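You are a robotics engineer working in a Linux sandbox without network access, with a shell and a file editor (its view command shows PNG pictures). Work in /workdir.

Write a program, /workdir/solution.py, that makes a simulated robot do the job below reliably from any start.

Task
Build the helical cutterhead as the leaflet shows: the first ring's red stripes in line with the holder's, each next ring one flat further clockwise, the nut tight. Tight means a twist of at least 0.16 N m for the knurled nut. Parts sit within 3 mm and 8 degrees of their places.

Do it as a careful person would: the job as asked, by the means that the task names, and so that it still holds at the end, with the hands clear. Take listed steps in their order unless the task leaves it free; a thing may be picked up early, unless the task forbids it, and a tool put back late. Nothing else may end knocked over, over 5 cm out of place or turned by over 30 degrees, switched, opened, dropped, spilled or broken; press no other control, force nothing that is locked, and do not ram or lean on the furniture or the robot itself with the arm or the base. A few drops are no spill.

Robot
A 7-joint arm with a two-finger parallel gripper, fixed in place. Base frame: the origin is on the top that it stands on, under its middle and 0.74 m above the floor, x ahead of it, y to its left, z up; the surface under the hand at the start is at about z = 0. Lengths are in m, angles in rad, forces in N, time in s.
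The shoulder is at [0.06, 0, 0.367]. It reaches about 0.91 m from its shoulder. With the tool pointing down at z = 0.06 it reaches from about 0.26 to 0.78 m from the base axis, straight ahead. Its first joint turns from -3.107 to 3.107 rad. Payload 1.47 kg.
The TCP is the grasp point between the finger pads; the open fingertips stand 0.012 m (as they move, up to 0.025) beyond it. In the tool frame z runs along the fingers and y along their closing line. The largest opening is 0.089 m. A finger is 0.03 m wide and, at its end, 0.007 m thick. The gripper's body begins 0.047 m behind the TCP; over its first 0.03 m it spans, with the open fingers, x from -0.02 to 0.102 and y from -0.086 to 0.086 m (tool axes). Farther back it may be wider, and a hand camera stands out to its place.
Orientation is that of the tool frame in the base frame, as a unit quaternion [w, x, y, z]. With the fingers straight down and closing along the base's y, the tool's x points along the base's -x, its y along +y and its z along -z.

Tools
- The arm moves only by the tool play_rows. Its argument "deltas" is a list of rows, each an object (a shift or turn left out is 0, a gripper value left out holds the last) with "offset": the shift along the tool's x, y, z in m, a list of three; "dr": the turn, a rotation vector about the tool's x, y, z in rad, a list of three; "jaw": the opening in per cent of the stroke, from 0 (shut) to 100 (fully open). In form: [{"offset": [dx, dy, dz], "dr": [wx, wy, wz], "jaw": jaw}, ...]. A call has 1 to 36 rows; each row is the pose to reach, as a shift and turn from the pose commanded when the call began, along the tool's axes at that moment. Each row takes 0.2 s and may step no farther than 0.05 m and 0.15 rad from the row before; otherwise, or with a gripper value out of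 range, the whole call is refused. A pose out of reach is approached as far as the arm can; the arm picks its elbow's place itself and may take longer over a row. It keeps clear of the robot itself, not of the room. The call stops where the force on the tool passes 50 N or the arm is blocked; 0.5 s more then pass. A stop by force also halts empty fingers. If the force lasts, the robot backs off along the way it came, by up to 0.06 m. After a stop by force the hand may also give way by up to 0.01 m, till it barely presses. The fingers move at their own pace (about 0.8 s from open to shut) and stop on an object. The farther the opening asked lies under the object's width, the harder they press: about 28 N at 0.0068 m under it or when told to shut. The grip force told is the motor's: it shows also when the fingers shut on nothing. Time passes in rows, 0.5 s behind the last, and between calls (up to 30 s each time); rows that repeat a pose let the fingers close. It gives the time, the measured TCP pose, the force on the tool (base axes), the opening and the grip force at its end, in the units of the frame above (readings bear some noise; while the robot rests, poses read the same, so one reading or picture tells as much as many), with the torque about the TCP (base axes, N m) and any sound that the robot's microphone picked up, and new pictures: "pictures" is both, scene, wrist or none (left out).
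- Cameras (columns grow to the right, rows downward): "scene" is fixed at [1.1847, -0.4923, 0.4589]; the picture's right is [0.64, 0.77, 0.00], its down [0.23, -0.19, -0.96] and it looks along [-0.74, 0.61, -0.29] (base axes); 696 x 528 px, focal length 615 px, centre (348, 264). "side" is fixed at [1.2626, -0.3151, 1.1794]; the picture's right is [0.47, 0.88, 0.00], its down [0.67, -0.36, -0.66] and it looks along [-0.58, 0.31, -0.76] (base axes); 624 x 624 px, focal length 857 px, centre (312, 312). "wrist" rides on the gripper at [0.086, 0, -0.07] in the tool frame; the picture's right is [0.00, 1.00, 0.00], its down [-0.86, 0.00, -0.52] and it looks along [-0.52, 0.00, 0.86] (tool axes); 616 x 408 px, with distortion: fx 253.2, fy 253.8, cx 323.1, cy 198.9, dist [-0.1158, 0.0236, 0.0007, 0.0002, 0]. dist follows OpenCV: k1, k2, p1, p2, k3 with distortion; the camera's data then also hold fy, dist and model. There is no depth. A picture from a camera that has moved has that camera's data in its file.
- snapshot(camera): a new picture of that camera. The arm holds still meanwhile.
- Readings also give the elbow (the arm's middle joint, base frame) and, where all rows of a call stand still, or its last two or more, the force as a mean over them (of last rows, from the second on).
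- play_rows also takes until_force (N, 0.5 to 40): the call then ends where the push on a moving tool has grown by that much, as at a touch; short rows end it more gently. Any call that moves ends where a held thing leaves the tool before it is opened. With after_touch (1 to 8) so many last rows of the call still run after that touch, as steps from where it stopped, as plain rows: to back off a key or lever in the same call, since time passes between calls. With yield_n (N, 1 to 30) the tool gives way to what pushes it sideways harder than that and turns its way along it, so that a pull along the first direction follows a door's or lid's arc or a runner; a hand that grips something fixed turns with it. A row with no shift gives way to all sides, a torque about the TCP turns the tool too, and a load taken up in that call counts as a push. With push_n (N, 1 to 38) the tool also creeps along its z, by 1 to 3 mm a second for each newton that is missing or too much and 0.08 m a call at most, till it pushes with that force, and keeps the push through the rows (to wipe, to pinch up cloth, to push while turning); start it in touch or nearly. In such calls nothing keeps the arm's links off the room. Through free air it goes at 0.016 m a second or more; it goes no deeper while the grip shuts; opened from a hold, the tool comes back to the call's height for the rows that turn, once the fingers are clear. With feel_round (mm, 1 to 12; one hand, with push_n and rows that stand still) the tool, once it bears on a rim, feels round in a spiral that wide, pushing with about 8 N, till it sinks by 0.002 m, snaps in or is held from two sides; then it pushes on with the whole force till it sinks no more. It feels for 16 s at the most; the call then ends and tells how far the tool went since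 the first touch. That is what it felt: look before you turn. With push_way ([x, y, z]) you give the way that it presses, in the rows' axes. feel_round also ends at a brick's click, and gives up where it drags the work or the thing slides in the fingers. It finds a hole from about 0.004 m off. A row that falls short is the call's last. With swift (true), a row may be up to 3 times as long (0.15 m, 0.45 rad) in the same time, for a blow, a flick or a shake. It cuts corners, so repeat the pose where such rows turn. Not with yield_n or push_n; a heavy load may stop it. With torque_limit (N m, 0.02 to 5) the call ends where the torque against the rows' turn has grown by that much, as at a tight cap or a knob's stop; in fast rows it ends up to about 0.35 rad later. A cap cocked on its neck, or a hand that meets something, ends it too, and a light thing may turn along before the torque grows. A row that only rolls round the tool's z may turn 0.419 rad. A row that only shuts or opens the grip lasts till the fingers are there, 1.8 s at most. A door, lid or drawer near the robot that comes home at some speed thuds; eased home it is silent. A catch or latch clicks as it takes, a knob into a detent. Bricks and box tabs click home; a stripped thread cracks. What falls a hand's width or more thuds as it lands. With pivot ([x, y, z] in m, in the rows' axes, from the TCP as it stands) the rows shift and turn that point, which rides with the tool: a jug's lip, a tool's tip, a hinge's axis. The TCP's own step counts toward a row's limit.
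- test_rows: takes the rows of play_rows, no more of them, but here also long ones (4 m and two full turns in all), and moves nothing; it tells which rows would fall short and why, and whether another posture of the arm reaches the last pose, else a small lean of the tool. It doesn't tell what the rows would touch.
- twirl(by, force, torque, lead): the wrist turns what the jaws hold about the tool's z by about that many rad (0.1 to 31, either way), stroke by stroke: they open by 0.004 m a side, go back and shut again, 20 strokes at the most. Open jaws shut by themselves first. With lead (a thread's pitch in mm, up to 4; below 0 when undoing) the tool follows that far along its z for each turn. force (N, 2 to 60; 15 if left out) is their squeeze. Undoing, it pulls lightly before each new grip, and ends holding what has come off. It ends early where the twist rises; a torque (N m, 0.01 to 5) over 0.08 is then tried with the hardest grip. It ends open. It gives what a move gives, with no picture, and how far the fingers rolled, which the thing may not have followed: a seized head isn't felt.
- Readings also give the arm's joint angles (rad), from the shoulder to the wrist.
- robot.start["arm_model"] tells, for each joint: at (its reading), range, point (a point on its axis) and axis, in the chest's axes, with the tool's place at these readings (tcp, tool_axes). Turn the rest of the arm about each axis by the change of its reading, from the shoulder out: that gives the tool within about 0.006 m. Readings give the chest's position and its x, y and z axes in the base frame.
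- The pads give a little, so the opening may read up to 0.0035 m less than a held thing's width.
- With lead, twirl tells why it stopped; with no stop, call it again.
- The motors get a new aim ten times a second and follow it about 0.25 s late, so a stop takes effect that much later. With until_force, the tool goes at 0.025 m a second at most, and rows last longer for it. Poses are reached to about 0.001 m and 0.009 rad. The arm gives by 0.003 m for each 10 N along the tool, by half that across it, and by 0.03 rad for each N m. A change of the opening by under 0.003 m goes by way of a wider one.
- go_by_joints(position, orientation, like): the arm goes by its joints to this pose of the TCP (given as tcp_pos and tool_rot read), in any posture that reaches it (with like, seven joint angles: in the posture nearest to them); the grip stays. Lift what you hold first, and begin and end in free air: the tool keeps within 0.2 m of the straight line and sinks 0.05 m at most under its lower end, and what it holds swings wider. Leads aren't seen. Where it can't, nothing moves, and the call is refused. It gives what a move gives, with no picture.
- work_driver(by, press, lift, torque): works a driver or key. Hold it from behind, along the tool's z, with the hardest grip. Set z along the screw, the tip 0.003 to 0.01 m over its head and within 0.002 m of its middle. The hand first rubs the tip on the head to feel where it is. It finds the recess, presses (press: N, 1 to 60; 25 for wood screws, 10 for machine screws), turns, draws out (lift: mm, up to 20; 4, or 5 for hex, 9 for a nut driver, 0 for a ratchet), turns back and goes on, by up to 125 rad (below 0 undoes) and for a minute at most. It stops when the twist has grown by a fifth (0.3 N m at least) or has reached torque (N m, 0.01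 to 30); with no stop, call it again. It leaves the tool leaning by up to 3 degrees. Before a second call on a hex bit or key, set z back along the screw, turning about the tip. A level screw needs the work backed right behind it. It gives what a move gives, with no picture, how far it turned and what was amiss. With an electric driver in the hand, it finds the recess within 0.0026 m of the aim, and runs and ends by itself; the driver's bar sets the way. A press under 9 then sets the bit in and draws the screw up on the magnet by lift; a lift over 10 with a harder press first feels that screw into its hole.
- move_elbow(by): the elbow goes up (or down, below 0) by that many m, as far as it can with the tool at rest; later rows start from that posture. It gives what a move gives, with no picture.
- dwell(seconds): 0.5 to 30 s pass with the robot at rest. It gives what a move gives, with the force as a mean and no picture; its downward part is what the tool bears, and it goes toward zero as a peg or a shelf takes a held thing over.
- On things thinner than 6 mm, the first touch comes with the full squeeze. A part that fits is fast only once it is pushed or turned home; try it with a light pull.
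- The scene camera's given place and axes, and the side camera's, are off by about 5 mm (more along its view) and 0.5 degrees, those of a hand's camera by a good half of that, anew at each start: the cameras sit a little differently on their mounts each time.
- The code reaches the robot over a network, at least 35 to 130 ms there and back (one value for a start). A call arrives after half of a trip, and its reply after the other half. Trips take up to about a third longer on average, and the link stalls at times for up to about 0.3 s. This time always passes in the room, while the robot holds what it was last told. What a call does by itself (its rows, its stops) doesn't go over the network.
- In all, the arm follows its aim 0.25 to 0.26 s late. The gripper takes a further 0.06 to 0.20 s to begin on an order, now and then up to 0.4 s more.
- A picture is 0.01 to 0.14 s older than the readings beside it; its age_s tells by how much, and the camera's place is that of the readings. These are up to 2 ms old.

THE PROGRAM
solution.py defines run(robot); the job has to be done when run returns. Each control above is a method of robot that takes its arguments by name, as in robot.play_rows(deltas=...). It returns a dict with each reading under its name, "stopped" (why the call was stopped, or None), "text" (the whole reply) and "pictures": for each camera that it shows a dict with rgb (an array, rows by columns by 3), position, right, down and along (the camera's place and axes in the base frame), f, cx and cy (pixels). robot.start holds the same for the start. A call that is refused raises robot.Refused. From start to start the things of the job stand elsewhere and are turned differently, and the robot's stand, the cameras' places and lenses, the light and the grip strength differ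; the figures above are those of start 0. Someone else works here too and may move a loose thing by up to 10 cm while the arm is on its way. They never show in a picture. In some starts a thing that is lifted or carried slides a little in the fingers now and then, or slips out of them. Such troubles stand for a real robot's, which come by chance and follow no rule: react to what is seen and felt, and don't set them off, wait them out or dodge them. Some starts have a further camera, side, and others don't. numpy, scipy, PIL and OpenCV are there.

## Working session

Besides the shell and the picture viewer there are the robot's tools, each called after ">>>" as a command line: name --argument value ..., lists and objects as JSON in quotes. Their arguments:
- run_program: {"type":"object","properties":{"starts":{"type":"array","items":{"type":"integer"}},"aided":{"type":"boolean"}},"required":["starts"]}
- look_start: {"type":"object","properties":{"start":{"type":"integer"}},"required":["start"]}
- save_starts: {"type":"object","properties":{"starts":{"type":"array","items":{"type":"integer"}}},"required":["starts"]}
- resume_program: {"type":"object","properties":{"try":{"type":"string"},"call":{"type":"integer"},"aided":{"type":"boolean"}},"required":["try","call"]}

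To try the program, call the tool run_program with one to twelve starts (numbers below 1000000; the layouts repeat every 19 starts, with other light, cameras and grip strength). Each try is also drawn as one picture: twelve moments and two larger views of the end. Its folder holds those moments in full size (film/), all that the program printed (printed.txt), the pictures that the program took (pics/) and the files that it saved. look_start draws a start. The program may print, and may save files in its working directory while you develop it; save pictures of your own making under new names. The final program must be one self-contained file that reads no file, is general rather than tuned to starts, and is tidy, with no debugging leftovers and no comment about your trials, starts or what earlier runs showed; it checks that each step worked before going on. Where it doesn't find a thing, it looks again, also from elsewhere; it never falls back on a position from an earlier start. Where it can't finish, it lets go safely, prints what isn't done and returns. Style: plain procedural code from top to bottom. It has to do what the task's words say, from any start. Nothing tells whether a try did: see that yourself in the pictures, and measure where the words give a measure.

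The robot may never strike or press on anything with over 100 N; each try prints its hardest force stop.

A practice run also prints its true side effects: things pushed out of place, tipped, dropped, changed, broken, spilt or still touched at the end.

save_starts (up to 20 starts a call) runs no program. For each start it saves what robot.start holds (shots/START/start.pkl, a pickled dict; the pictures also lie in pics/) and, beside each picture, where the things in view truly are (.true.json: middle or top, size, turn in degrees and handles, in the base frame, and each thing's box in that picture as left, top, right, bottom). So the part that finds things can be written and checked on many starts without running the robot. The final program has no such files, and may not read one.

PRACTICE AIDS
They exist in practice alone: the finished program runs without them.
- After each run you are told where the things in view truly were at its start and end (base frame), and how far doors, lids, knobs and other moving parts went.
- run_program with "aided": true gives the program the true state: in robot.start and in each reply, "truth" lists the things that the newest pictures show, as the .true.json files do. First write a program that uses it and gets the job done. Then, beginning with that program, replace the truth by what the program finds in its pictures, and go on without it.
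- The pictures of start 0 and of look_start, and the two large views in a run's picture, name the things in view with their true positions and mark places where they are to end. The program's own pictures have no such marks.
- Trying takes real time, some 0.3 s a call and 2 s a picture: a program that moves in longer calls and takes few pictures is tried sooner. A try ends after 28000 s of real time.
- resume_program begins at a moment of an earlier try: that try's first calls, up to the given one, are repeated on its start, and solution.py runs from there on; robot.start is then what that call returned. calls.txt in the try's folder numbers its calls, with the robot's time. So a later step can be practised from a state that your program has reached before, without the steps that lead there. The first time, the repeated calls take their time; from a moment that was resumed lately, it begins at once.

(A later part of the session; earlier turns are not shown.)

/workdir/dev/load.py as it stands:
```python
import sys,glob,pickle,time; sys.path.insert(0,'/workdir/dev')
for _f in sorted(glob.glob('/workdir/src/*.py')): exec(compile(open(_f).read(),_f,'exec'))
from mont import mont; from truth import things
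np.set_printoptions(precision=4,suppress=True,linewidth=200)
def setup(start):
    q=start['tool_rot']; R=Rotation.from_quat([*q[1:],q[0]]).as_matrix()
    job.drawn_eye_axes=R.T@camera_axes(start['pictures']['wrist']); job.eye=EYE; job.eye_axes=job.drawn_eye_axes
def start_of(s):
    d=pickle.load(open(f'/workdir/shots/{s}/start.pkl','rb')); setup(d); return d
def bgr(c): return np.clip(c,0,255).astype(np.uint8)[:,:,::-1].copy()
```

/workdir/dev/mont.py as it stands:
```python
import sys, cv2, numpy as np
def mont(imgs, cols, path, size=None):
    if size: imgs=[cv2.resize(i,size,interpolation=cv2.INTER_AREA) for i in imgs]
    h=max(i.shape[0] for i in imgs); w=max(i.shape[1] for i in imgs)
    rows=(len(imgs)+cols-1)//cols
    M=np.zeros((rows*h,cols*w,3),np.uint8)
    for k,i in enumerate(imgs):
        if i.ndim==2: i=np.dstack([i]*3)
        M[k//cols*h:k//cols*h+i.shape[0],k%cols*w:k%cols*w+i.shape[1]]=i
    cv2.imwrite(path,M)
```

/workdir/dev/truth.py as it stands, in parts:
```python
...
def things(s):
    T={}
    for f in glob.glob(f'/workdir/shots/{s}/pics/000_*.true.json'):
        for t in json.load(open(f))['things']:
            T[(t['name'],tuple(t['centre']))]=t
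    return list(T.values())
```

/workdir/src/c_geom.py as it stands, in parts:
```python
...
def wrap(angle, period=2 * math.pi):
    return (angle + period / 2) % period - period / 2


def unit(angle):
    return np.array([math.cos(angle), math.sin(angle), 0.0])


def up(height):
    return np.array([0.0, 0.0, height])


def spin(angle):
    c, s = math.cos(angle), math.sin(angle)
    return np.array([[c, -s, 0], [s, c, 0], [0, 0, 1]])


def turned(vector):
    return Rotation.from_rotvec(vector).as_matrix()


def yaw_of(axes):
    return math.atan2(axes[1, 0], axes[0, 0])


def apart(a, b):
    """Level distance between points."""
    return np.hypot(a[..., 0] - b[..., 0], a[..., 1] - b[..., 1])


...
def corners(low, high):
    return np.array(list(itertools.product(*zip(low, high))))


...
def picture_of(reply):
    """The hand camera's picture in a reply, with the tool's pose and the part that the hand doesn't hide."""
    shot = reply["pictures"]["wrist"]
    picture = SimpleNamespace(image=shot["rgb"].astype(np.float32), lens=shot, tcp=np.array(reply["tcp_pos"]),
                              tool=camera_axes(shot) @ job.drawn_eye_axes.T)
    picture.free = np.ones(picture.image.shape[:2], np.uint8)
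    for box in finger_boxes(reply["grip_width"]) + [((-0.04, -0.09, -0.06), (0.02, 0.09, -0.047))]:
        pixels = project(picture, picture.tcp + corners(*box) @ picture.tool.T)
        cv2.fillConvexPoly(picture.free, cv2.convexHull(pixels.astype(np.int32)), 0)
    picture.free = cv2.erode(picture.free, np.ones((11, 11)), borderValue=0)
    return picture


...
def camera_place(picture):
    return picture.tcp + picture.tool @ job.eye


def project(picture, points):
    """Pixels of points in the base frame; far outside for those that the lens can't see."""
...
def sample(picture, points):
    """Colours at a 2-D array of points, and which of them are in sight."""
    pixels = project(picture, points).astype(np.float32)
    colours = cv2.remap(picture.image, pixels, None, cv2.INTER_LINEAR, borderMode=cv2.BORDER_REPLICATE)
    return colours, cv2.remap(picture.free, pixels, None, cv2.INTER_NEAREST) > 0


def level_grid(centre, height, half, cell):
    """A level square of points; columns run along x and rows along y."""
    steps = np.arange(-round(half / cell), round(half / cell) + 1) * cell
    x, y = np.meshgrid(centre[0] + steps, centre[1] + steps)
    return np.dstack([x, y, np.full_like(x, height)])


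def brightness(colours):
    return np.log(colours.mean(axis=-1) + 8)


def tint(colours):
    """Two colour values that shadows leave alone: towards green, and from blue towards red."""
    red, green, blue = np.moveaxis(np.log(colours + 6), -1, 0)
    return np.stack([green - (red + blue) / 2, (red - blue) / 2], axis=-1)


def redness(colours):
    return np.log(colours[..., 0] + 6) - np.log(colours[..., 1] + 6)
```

View /workdir/view/a.png

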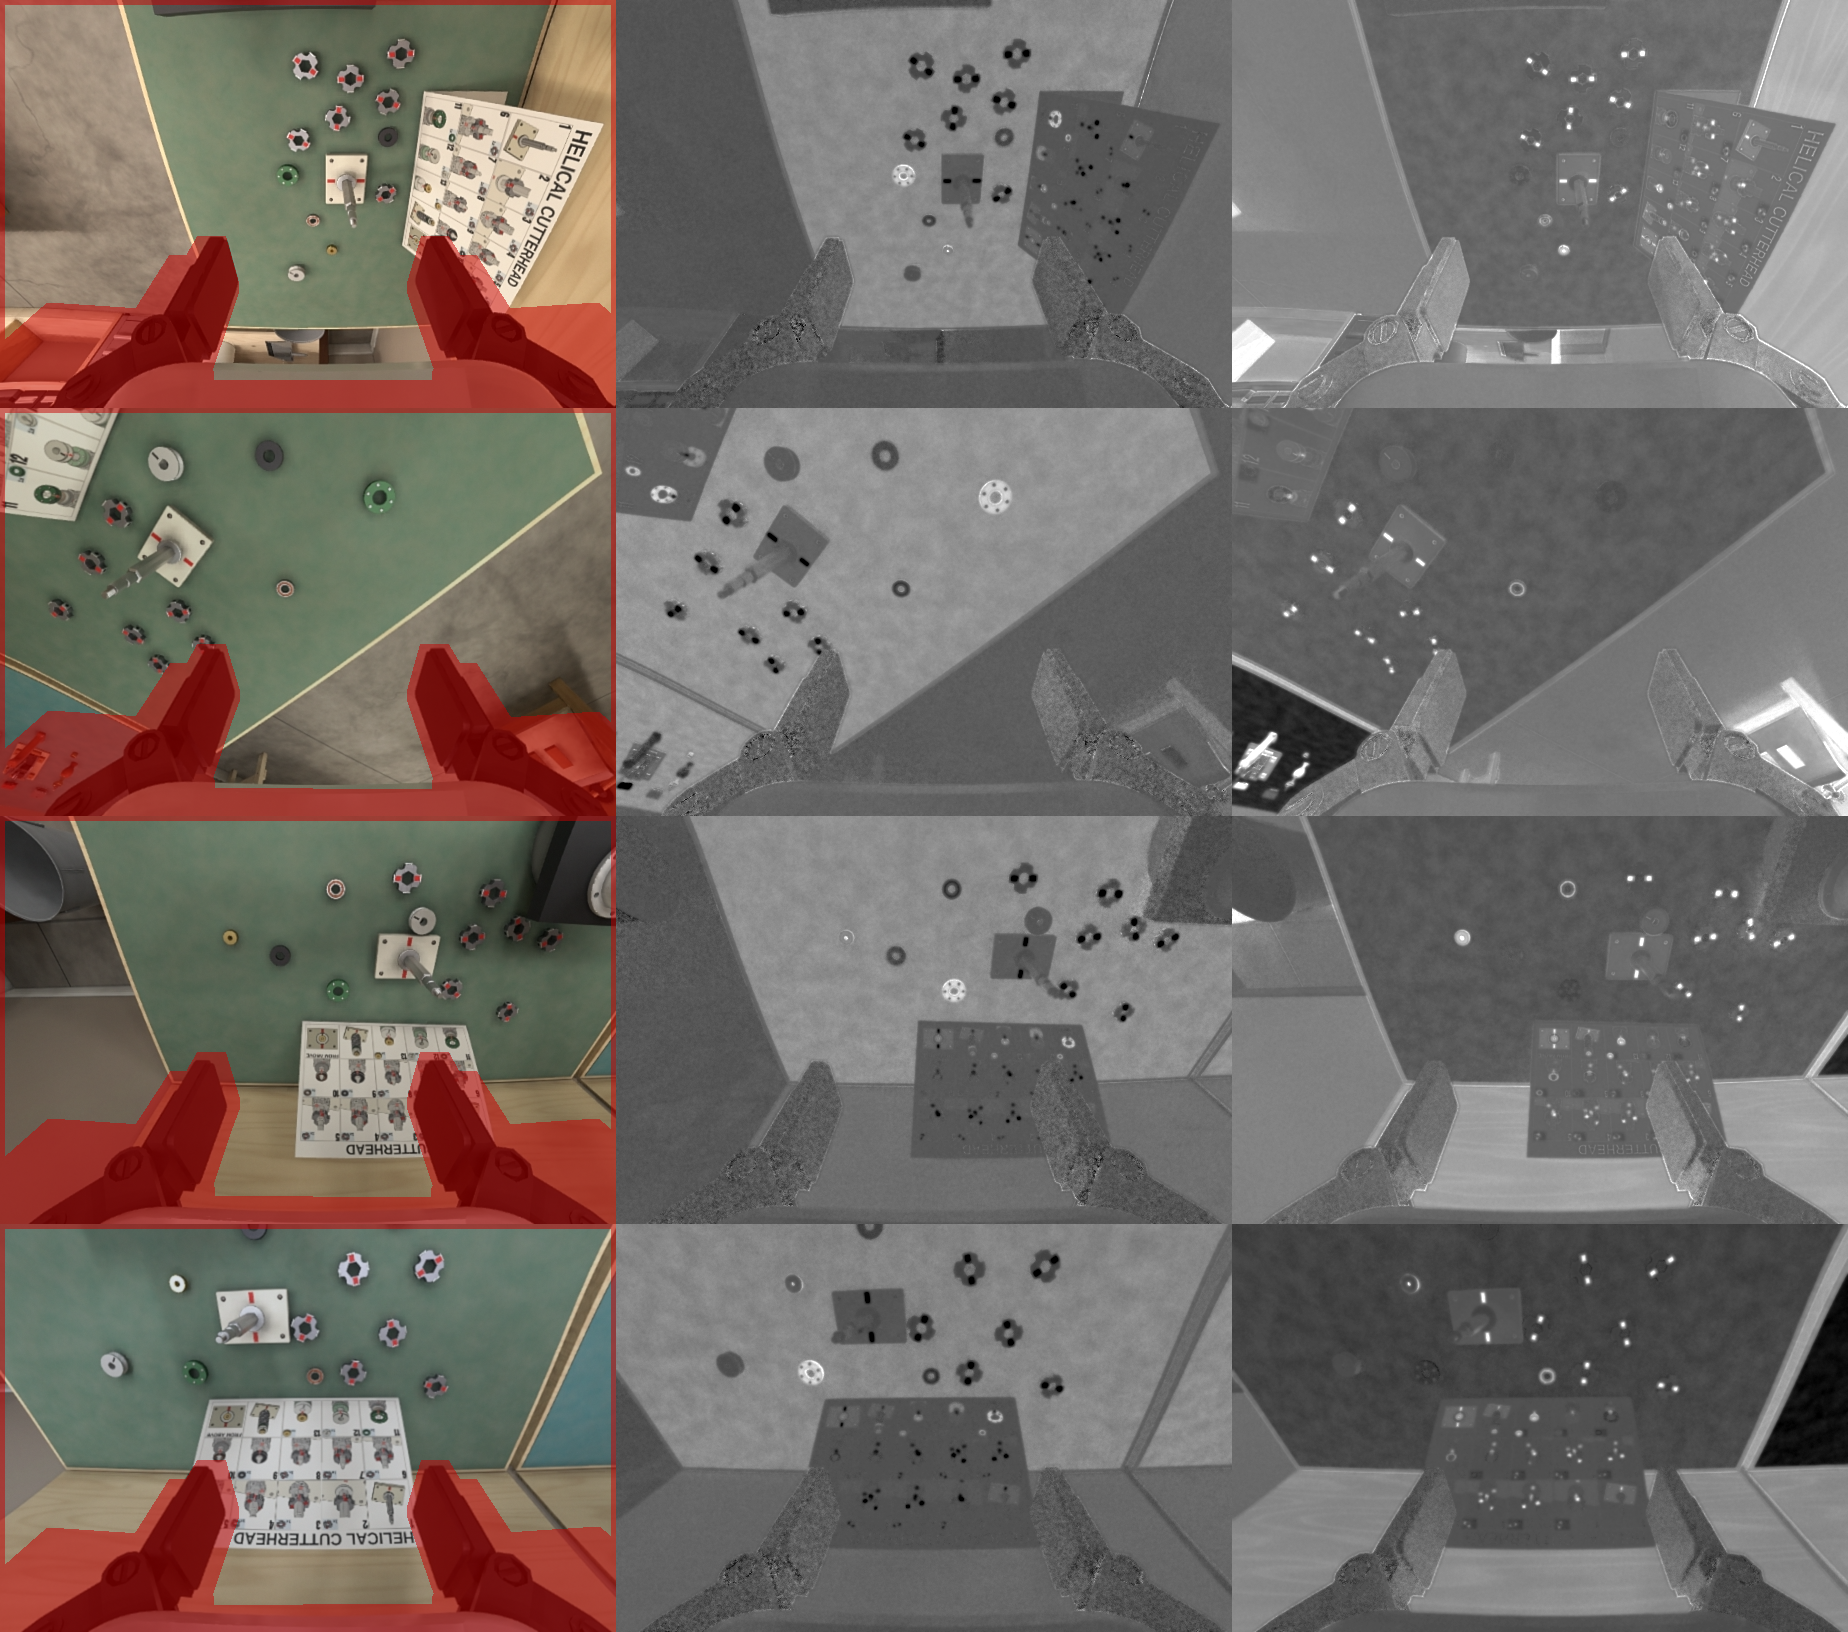

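```bash
cd /workdir; sed -i 's/((-0.04, -0.09, -0.06), (0.02, 0.09, -0.047))/((-0.04, -0.09, -0.06), (0.026, 0.09, -0.047))/; s/np.ones((11, 11)), borderValue=0/np.ones((17, 17)), borderValue=0/' src/c_geom.py
cat > src/d_see.py <<'EOF'


# ---------------------------------------------------------------- seeing parts

def circle(radius, count, start=0.0, end=2 * math.pi):
    """Rows of (x, y, normal x, normal y) along an arc."""
    angles = start + (np.arange(count) + 0.5) / count * (end - start)
    normals = np.column_stack([np.cos(angles), np.sin(angles)])
    return np.hstack([radius * normals, normals])


def segment(a, b, count):
    a, b = np.array(a), np.array(b)
    points = a + (np.arange(count)[:, None] + 0.5) / count * (b - a)
    normal = np.array([b[1] - a[1], a[0] - b[0]]) / np.linalg.norm(b - a)
    return np.hstack([points, np.tile(normal, (count, 1))])


def polygon(points, count):
    return np.vstack([segment(a, b, count) for a, b in zip(points, np.roll(points, -1, axis=0))])


def stripe(half_width, start, end):
    return polygon([(-half_width, start), (half_width, start), (half_width, end), (-half_width, end)], 7)


def outline(kind):
    """The edges on a part's top face. A ring's stripes lie along y, and the pulley's mark towards -y."""
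    size = SIZES[kind]
    if kind == RING:
        hexagon = [size.bore / math.cos(math.pi / 6) * unit(k * math.pi / 3)[:2] for k in range(6)]
        cutters = [segment((size.radius * unit(a) - 0.006 * unit(a + math.pi / 2))[:2],
                           (size.radius * unit(a) + 0.006 * unit(a + math.pi / 2))[:2], 5)
                   for a in np.arange(4) * math.pi / 2]
        edges = [polygon(hexagon, 7), stripe(0.0045, 0.0128, 0.0236), stripe(0.0045, -0.0128, -0.0236)] + cutters
    elif kind == PULLEY:
        edges = [circle(size.radius, 60), circle(size.bore, 24, -0.88, math.pi + 0.88),
                 segment((-0.005, -0.0064), (0.005, -0.0064), 8), stripe(0.0019, -0.0103, -0.0228)]
    elif kind == BEARING:
        edges = [circle(size.radius, 30), circle(0.0150, 45), circle(0.0120, 45)]
    else:
        edges = [circle(size.radius, 60), circle(size.bore, 48)]
    return np.vstack(edges)


def contrast(picture, edges, tops, axes, probe):
    """Change of colour across each edge point, for each of several poses of a top face."""
    both = np.vstack([edges[:, :2] + probe * edges[:, 2:], edges[:, :2] - probe * edges[:, 2:]])
    colours = sample(picture, tops[:, None] + both @ axes[:, :, :2].transpose(0, 2, 1))[0]
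    shades = np.dstack([brightness(colours), 3 * tint(colours)])
    return np.linalg.norm(shades[:, :len(edges)] - shades[:, len(edges):], axis=-1)


def fit(picture, thing, spans, frame=np.eye(3)):
    """The thing moved to where its outline lies best on the picture, with a score from 0 to 1.

    The spans tell how far it may shift along, and turn about, the axes of the frame.
    """
    edges, height = outline(thing.kind), SIZES[thing.kind].height
    top, axes = thing.place + height * thing.axes[:, 2], thing.axes
    pixel = np.linalg.norm(top - camera_place(picture)) / picture.lens["f"]
    spans = np.array(spans, float)
    steps = np.linspace(-1, 1, 7 if np.count_nonzero(spans) <= 3 else 5)
    trials = np.array(list(itertools.product(*[steps * span if span else [0.0] for span in spans])))
    while spans[:3].max() > 0.2 * pixel:
        tops = top + trials[:, :3] @ frame.T
        turns = turned(trials[:, 3:] @ frame.T) @ axes
        probe = max(pixel, spans[:3].max() / 3)
        best = np.sqrt(contrast(picture, edges, tops, turns, probe) + 0.05).mean(axis=1).argmax()
        top, axes = tops[best], turns[best]
        trials, spans = trials / 2, spans / 2
    score = np.tanh(contrast(picture, edges, top[None], axes[None], pixel) / 0.25).mean()
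    return SimpleNamespace(kind=thing.kind, place=top - height * axes[:, 2], axes=axes, score=score)


def foreign(colours):
    """From 0 for the colour of the bench to 1 for any other."""
    return np.clip((np.linalg.norm(tint(colours) - job.bench_tint, axis=-1) - 0.04) / 0.08, 0, 1)


def recognise(picture, centre):
    """The kind and the turn of the part whose top face has its middle here."""
    angles = np.arange(72) * math.pi / 36
    rays = np.array([unit(a) for a in angles])
    colours = sample(picture, centre + np.arange(40)[:, None, None] * 0.001 * rays)[0]
    tints, light = tint(colours) - job.bench_tint, brightness(colours)
    red = ndimage.uniform_filter1d(redness(colours[14:23]).mean(axis=0), 3, mode="wrap")
    stripes = np.minimum(red[:36], red[36:]) - np.median(red)
    mark = ndimage.uniform_filter1d(light[12:21].mean(axis=0), 3, mode="wrap")
    warmth = np.median(tints[..., 1], axis=1)
    job.features = [stripes.max(), np.median(tints[14:23, :, 0]), np.median(foreign(colours[19:21])),
                    np.median(light[12:20]) - np.median(light[34:]), warmth[12:15].mean() - warmth[8:11].mean(),
                    np.median(light[6:8]) - np.median(light[9:12])]
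    if stripes.max() > 0.3:
        return RING, angles[stripes.argmax()] + math.pi / 2
    if np.median(tints[14:23, :, 0]) > 0.08:
        return HOUSING, 0.0
    if np.median(foreign(colours[19:21])) > 0.6:
        if np.median(light[12:20]) > np.median(light[34:]) + 0.15:
            return PULLEY, angles[mark.argmin()] + math.pi / 2
        return COLLAR, 0.0
    return (BEARING if np.median(light[6:8]) < np.median(light[9:12]) - 0.25 else NUT), 0.0


def band(inner, outer, cell):
    radii = apart(level_grid((0, 0), 0, outer, cell), np.zeros(2))
    inside = ((radii >= inner) & (radii <= outer)).astype(np.float32)
    return inside / inside.sum()


def bench_view(picture, cell):
    """A top view of the bench: its points, their colours, and which of them nothing fixed hides."""
    eye = camera_place(picture)
    grid = level_grid(eye, 0.012, eye[2], cell)
    colours, seen = sample(picture, grid)
    seen = (seen & (apart(grid, eye) < eye[2])).astype(np.uint8)
    for body in fixed_bodies():
        drop = np.maximum(eye[2] - body[:, 2:], 0.02)
        shadow = eye[:2] + (body[:, :2] - eye[:2]) * (eye[2] - 0.012) / drop
        cv2.fillConvexPoly(seen, cv2.convexHull(np.rint((shadow - grid[0, 0, :2]) / cell).astype(np.int32)), 0)
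    return grid, colours, seen.astype(np.float32)


def find_parts(picture):
    """The parts that lie on the bench in this picture: round patches with bare bench about them."""
    cell = 0.002
    grid, colours, seen = bench_view(picture, cell)
    other = foreign(colours).astype(np.float32) * seen
    scores = []
    for radius in (0.0155, 0.019, 0.024):
        face, around = band(0.55 * radius, radius, cell), band(radius + 0.005, radius + 0.011, cell)
        face_seen, around_seen = cv2.filter2D(seen, -1, face), cv2.filter2D(seen, -1, around)
        score = cv2.filter2D(other, -1, face) - cv2.filter2D(other, -1, around) / np.maximum(around_seen, 0.01)
        scores.append(score * (face_seen > 0.85) * (around_seen > 0.4))
    score = np.max(scores, axis=0)
    found = []
    while score.max() > 0.4:
        centre = grid[np.unravel_index(score.argmax(), score.shape)]
        strength = score.max()
        score[apart(grid, centre) < 0.036] = 0
        thing = identify(picture, centre)
        thing.strength = strength
        found.append(thing)
    return found


def identify(picture, centre):
    """The part that is seen in the direction of this point, taken to stand on the bench."""
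    eye = camera_place(picture)
    for _ in range(2):
        kind, yaw = recognise(picture, centre)
        height = SIZES[kind].height
        top = eye + (centre - eye) * (eye[2] - height) / (eye[2] - centre[2])
        thing = SimpleNamespace(kind=kind, place=top - up(height), axes=spin(yaw))
        thing = fit(picture, thing, [0.005, 0.005, 0, 0, 0, 0.15 if kind in (RING, PULLEY) else 0])
        centre = thing.place + up(height)
    thing.features = job.features
    return thing
EOF
cat > src/e_room.py <<'EOF'


# ---------------------------------------------------------------- the holder and the leaflet

def on_holder(points):
    return job.holder + points @ spin(job.holder_yaw).T


def fixed_bodies():
    """Corner points of the convex bodies that can hide the bench."""
    plate = corners(-PLATE * [1, 1, 0], PLATE) * [1.03, 1.04, 1]
    rim = np.array([unit(a) for a in np.arange(12) * math.pi / 6])
    stack = np.vstack([0.030 * rim, 0.030 * rim + up(job.stack)])
    shaft = np.vstack([0.016 * rim, 0.012 * rim + up(SHAFT_TOP + 0.004)])
    bodies = [on_holder(body) for body in (plate, stack, shaft)]
    if job.leaflet is not None:
        side = np.array([[0, -0.004, 0], LEAFLET_TOP, [0, LEAFLET_DEPTH, 0]])
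        wedge = np.vstack([side + [x, 0, 0] for x in (-LEAFLET_HALF - 0.004, LEAFLET_HALF + 0.004)])
        bodies.append(job.leaflet + wedge @ spin(job.leaflet_yaw).T)
    return bodies


def plate_template(yaw, cell):
    """Weights for a top view of the holder: its white plate against the bench, the screws and the stripes."""
    points = np.abs(level_grid((0, 0), 0, 0.09, cell) @ spin(yaw))
    x, y = points[..., 0], points[..., 1]
    weights = np.zeros(x.shape, np.float32)
    weights[(x < PLATE[0] + 0.012) & (y < PLATE[1] + 0.012)] = -1
    weights[(x < PLATE[0]) & (y < PLATE[1])] = 1
    weights[np.hypot(x, y) < 0.024] = 0
    weights[(x < 0.0045) & (np.abs(y - STRIPES[-1, 1]) < 0.009)] = -1
    weights[apart(points, SCREWS[-1]) < 0.0045] = -1
    return (weights / np.where(weights > 0, (weights > 0).sum(), (weights < 0).sum()) / 2).astype(np.float32)


def match_plate(picture, centre, half, cell, yaws):
    """Score, place and turn of the best match for the holder's plate."""
    grid = level_grid(centre, PLATE[2], half + 0.09, cell)
    colours, seen = sample(picture, grid)
    light = brightness(colours).astype(np.float32)
    allowed = seen & (np.abs(grid[..., :2] - centre[:2]).max(axis=-1) <= half)
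    matches = []
    for yaw in yaws:
        weights = plate_template(yaw, cell)
        mean, square = (cv2.filter2D(values, -1, np.abs(weights)) for values in (light, light * light))
        score = cv2.filter2D(light, -1, weights) / np.sqrt(np.maximum(square - mean * mean, 0) + 0.01) * allowed
        best = np.unravel_index(score.argmax(), score.shape)
        matches.append((score[best], grid[best] * [1, 1, 0], yaw))
    return max(matches, key=lambda match: match[0])


def spot_holder(picture):
    score, place, yaw = match_plate(picture, picture.tcp, 0.5, 0.003, np.arange(36) * math.pi / 36)
    around = sample(picture, level_grid(place, 0, 0.16, 0.004))
    job.holder, job.holder_yaw = place, yaw
    job.bench_tint = np.median(tint(around[0][around[1]]), axis=0)
    return score > 0.6


def leaflet_score(pictures, places, yaw):
    """How well paper lies inside, and bare bench outside, the lower part of a leaflet at each of the places."""
    along, slope = np.array([1.0, 0, 0]), LEAFLET_TOP / np.linalg.norm(LEAFLET_TOP)
    foot = np.linspace(-0.2, 0.2, 16)[:, None] * along
    inside, outside = [foot + 0.008 * slope], [foot - [0, 0.006, 0]]
    for side in (-1, 1):
        edge = np.linspace(0.01, 0.12, 6)[:, None] * slope + side * LEAFLET_HALF * along
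        inside.append(edge - side * 0.006 * along)
        outside.append(edge + side * 0.006 * along)
    points = places[:, None] + np.vstack(inside + outside) @ spin(yaw).T
    total, count = 0, 0
    for picture in pictures:
        colours, seen = sample(picture, points)
        (paper, bench), (paper_seen, bench_seen) = np.split(foreign(colours), 2, axis=1), np.split(seen, 2, axis=1)
        total = total + ((paper - bench) * (paper_seen & bench_seen)).sum(axis=1)
        count = count + (paper_seen & bench_seen).sum(axis=1)
    return total / (count + 10)


def spot_leaflet(pictures):
    """Looks for the leaflet along both long sides of the plate; the holder's y axis then points to it."""
    matches = []
    for side, skew in itertools.product((0, math.pi), np.radians(np.arange(-12, 13, 2))):
        yaw = job.holder_yaw + side + skew
        places = job.holder + level_grid((0, 0.22), 0, 0.14, 0.007).reshape(-1, 3) @ spin(yaw).T
        scores = leaflet_score(pictures, places, yaw)
        matches.append((scores.max(), places[scores.argmax()], yaw, side))
    score, place, yaw, side = max(matches, key=lambda match: match[0])
    job.lscore = sorted(m[0] for m in matches if m[3] != side)[-1], score
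    if score > 0.4:
        job.leaflet, job.leaflet_yaw, job.holder_yaw = place, yaw, job.holder_yaw + side
    return score > 0.4
EOF
cat > dev/t2.py <<'EOF'
exec(open('/workdir/dev/load.py').read())
ims=[]; F={}
for s in range(19):
    d=start_of(s); p=picture_of(d); job.stack=0.03; job.leaflet=None; t0=time.time()
    ok=spot_holder(p); ok2=spot_leaflet([p]); t1=time.time()
    found=find_parts(p); T=[t for t in things(s) if t['name']!='leaflet']
    print(s,ok,ok2,np.round(job.lscore,2),(job.leaflet-job.holder)@spin(job.holder_yaw) if ok2 else '',job.bench_tint,len(found),'%.1f %.1f'%(t1-t0,time.time()-t1))
    im=bgr(p.image)
    for f in found:
        t=min(T,key=lambda t:apart(np.array(t['centre']),f.place)); e=apart(np.array(t['centre']),f.place)
        name=t['name'] if e<0.02 else 'none'
        F.setdefault(name,[]).append(f.features+[f.strength,f.score])
        dy=wrap(yaw_of(f.axes)-math.radians(t['yaw']),math.pi if f.kind==RING else 2*math.pi) if f.kind in (RING,PULLEY) else 0
        if name!=f.kind or abs(dy)>0.1: print('   ',name,f.kind,round(e,4),round(dy,2),np.round(f.features+[f.strength,f.score],2))
        E=outline(f.kind); uv=project(p,f.place+np.c_[E[:,:2],np.full(len(E),SIZES[f.kind].height)]@f.axes.T)
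        for u in uv: im[int(u[1])%408,int(u[0])%616]=(0,255,255)
    for b in fixed_bodies():
        for u in project(p,b): cv2.circle(im,(int(u[0]),int(u[1])),2,(255,0,255),-1)
    ims.append(im)
for k,v in F.items(): print(k,len(v),'\n ',np.min(v,0).round(2),'\n ',np.max(v,0).round(2))
mont(ims[:12],3,'view/a.png')
EOF
python3 dev/t2.py
```

```text
0 True True [0.19 0.62] [0.0013 0.1641 0.    ] [0.1416 0.0603] 11 1.1 0.6
    ball bearing knurled nut 0.0054 0 [-0.   -0.07  0.03 -0.09  0.01  0.06  0.98  0.91]
1 True True [0.2  0.72] [0.0197 0.1634 0.    ] [0.1481 0.0695] 9 1.0 0.4
    ball bearing knurled nut 0.0025 0 [-0.01 -0.06  0.   -0.13 -0.    0.08  0.98  0.88]
2 True True [0.19 0.55] [0.112 0.185 0.   ] [0.1677 0.0365] 9 1.0 0.3
    ball bearing knurled nut 0.0077 0 [-0.01 -0.07  0.    0.05 -0.01 -0.08  1.    0.89]
    none end collar 0.356 0 [ 0.01 -0.13  1.    0.05 -0.   -0.01  0.49  0.32]
    none end collar 0.3551 0 [ 0.01 -0.13  1.    0.01  0.   -0.01  0.43  0.37]
    none end collar 0.2519 0 [ 0.   -0.13  1.    0.01  0.   -0.    0.4   0.34]
3 True True [0.26 0.73] [0.02   0.1704 0.    ] [0.1472 0.0233] 11 1.0 0.6
4 True True [0.2  0.63] [0.    0.185 0.   ] [0.1199 0.0277] 10 1.0 0.4
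    ball bearing knurled nut 0.0019 0 [-0.   -0.06  0.   -0.08  0.01  0.05  0.99  0.87]
5 True True [0.2  0.73] [-0.0083  0.1644  0.    ] [0.1486 0.0638] 8 1.0 0.4
6 True True [0.2  0.64] [-0.0444  0.1675  0.    ] [0.1386 0.0581] 9 1.0 0.4
    ball bearing knurled nut 0.0088 0 [-0.   -0.05  0.   -0.09 -0.   -0.19  1.    0.94]
7 True True [0.21 0.68] [0.0218 0.1789 0.    ] [0.1398 0.0196] 14 1.0 0.5
    ball bearing knurled nut 0.0031 0 [-0.   -0.06  0.   -0.07 -0.02 -0.08  1.    0.88]
    drive pulley drive pulley 0.0168 -1.75 [ 0.   -0.13  1.    0.33  0.    0.08  0.73  0.72]
    cutter ring drive pulley 0.0075 1.73 [ 0.07 -0.16  1.    0.34  0.   -0.68  0.5   0.71]
    none end collar 0.3233 0 [ 0.02 -0.08  1.   -0.19 -0.    0.01  0.45  0.55]
    none end collar 0.2826 0 [ 0.   -0.14  1.    0.01 -0.    0.01  0.44  0.36]
    none end collar 0.3022 0 [ 0.   -0.14  1.    0.01 -0.   -0.03  0.43  0.37]
    none end collar 0.2743 0 [ 0.   -0.14  1.   -0.    0.   -0.02  0.41  0.37]
8 True True [0.14 0.74] [-0.084  0.171  0.   ] [ 0.13   -0.0306] 13 1.0 0.6
    ball bearing knurled nut 0.0048 0 [-0.   -0.08  0.   -0.03 -0.03 -0.09  1.    0.94]
    none end collar 0.3314 0 [ 0.   -0.07  1.   -0.1  -0.   -0.01  0.49  0.51]
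    none end collar 0.331 0 [ 0.01 -0.07  1.   -0.11 -0.   -0.03  0.47  0.52]
    none end collar 0.3122 0 [ 0.   -0.07  1.   -0.1   0.   -0.01  0.45  0.53]
9 True True [0.17 0.71] [-0.014  0.185  0.   ] [0.135  0.0915] 8 1.0 0.4
    ball bearing knurled nut 0.0114 0 [-0.   -0.09  0.45 -0.01 -0.01 -0.19  0.99  0.88]
10 True True [0.25 0.61] [-0.1172  0.1702  0.    ] [0.1511 0.0017] 10 1.0 0.5
    ball bearing end collar 0.0026 0 [ 0.   -0.11  0.81 -0.03  0.02 -0.29  0.99  0.9 ]
11 True True [0.21 0.58] [-0.021  0.185  0.   ] [0.1404 0.0182] 11 1.0 0.5
    ball bearing knurled nut 0.0054 0 [-0.01 -0.07  0.03 -0.18  0.    0.03  0.96  0.93]
12 True True [0.16 0.64] [-0.0204  0.1844  0.    ] [0.1376 0.0863] 7 1.0 0.3
    ball bearing knurled nut 0.0081 0 [-0.01 -0.05  0.   -0.16  0.01  0.15  0.99  0.89]
13 True True [0.18 0.49] [0.021 0.178 0.   ] [0.1572 0.0064] 7 1.0 0.4
14 True True [0.32 0.69] [0.0549 0.1692 0.    ] [0.1468 0.0853] 10 1.0 0.5
15 True True [0.24 0.57] [0.049 0.171 0.   ] [0.161  0.0674] 6 1.0 0.3
    ball bearing knurled nut 0.0086 0 [-0.   -0.06  0.   -0.16 -0.   -0.03  0.98  0.91]
    cutter ring end collar 0.016 0 [ 0.02 -0.11  0.95 -0.27 -0.    0.12  0.61  0.77]
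16 True True [0.17 0.68] [0.001  0.1711 0.    ] [ 0.1506 -0.0106] 9 1.0 0.5
    ball bearing knurled nut 0.0097 0 [-0.   -0.07  0.   -0.09  0.    0.09  0.97  0.89]
17 True True [0.2  0.64] [-0.022   0.1719  0.    ] [0.1318 0.0419] 11 1.0 0.5
    ball bearing end collar 0.0081 0 [ 0.02 -0.1   0.63  0.05  0.01 -0.36  0.98  0.89]
    end collar knurled nut 0.0181 0 [-0.   -0.13  0.36 -0.56  0.   -0.05  0.93  0.72]
18 True True [0.21 0.63] [0.    0.185 0.   ] [ 0.1433 -0.0477] 10 0.9 0.5
    ball bearing knurled nut 0.0042 0 [-0.   -0.07  0.   -0.12 -0.02  0.06  0.98  0.9 ]
    drive pulley drive pulley 0.0164 -0.28 [ 0.   -0.13  1.    0.41 -0.    0.05  0.68  0.7 ]
end collar 16 
  [-0.   -0.17  0.36 -0.65 -0.01 -0.59  0.93  0.72] 
  [ 0.01 -0.13  1.   -0.03  0.01 -0.05  1.    0.94]
ball bearing 18 
  [-0.01 -0.11  0.   -0.18 -0.03 -1.2   0.96  0.87] 
  [ 0.02 -0.05  0.81  0.24  0.2   0.15  1.    1.  ]
knurled nut 15 
  [-0.   -0.01  0.   -0.19 -0.11 -0.16  0.62  0.84] 
  [0.01 0.01 0.13 0.15 0.02 0.42 1.   1.  ]
cutter ring 97 
  [ 0.02 -0.17  0.95 -0.27 -0.08 -0.72  0.5   0.71] 
  [ 1.07 -0.11  1.    0.76  0.04  0.12  0.97  1.  ]
bearing housing 16 
  [ 0.04  0.14  1.   -0.09 -0.04 -0.44  0.69  0.83] 
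  [ 0.11  0.19  1.    0.02  0.03 -0.02  0.87  0.91]
drive pulley 11 
  [ 0.   -0.14  1.    0.33 -0.01 -0.86  0.68  0.7 ] 
  [ 0.01 -0.12  1.    0.75  0.    0.08  0.99  0.96]
none 10 
  [ 0.   -0.14  1.   -0.19 -0.   -0.03  0.4   0.32] 
  [ 0.02 -0.07  1.    0.05  0.    0.01  0.49  0.55]
```

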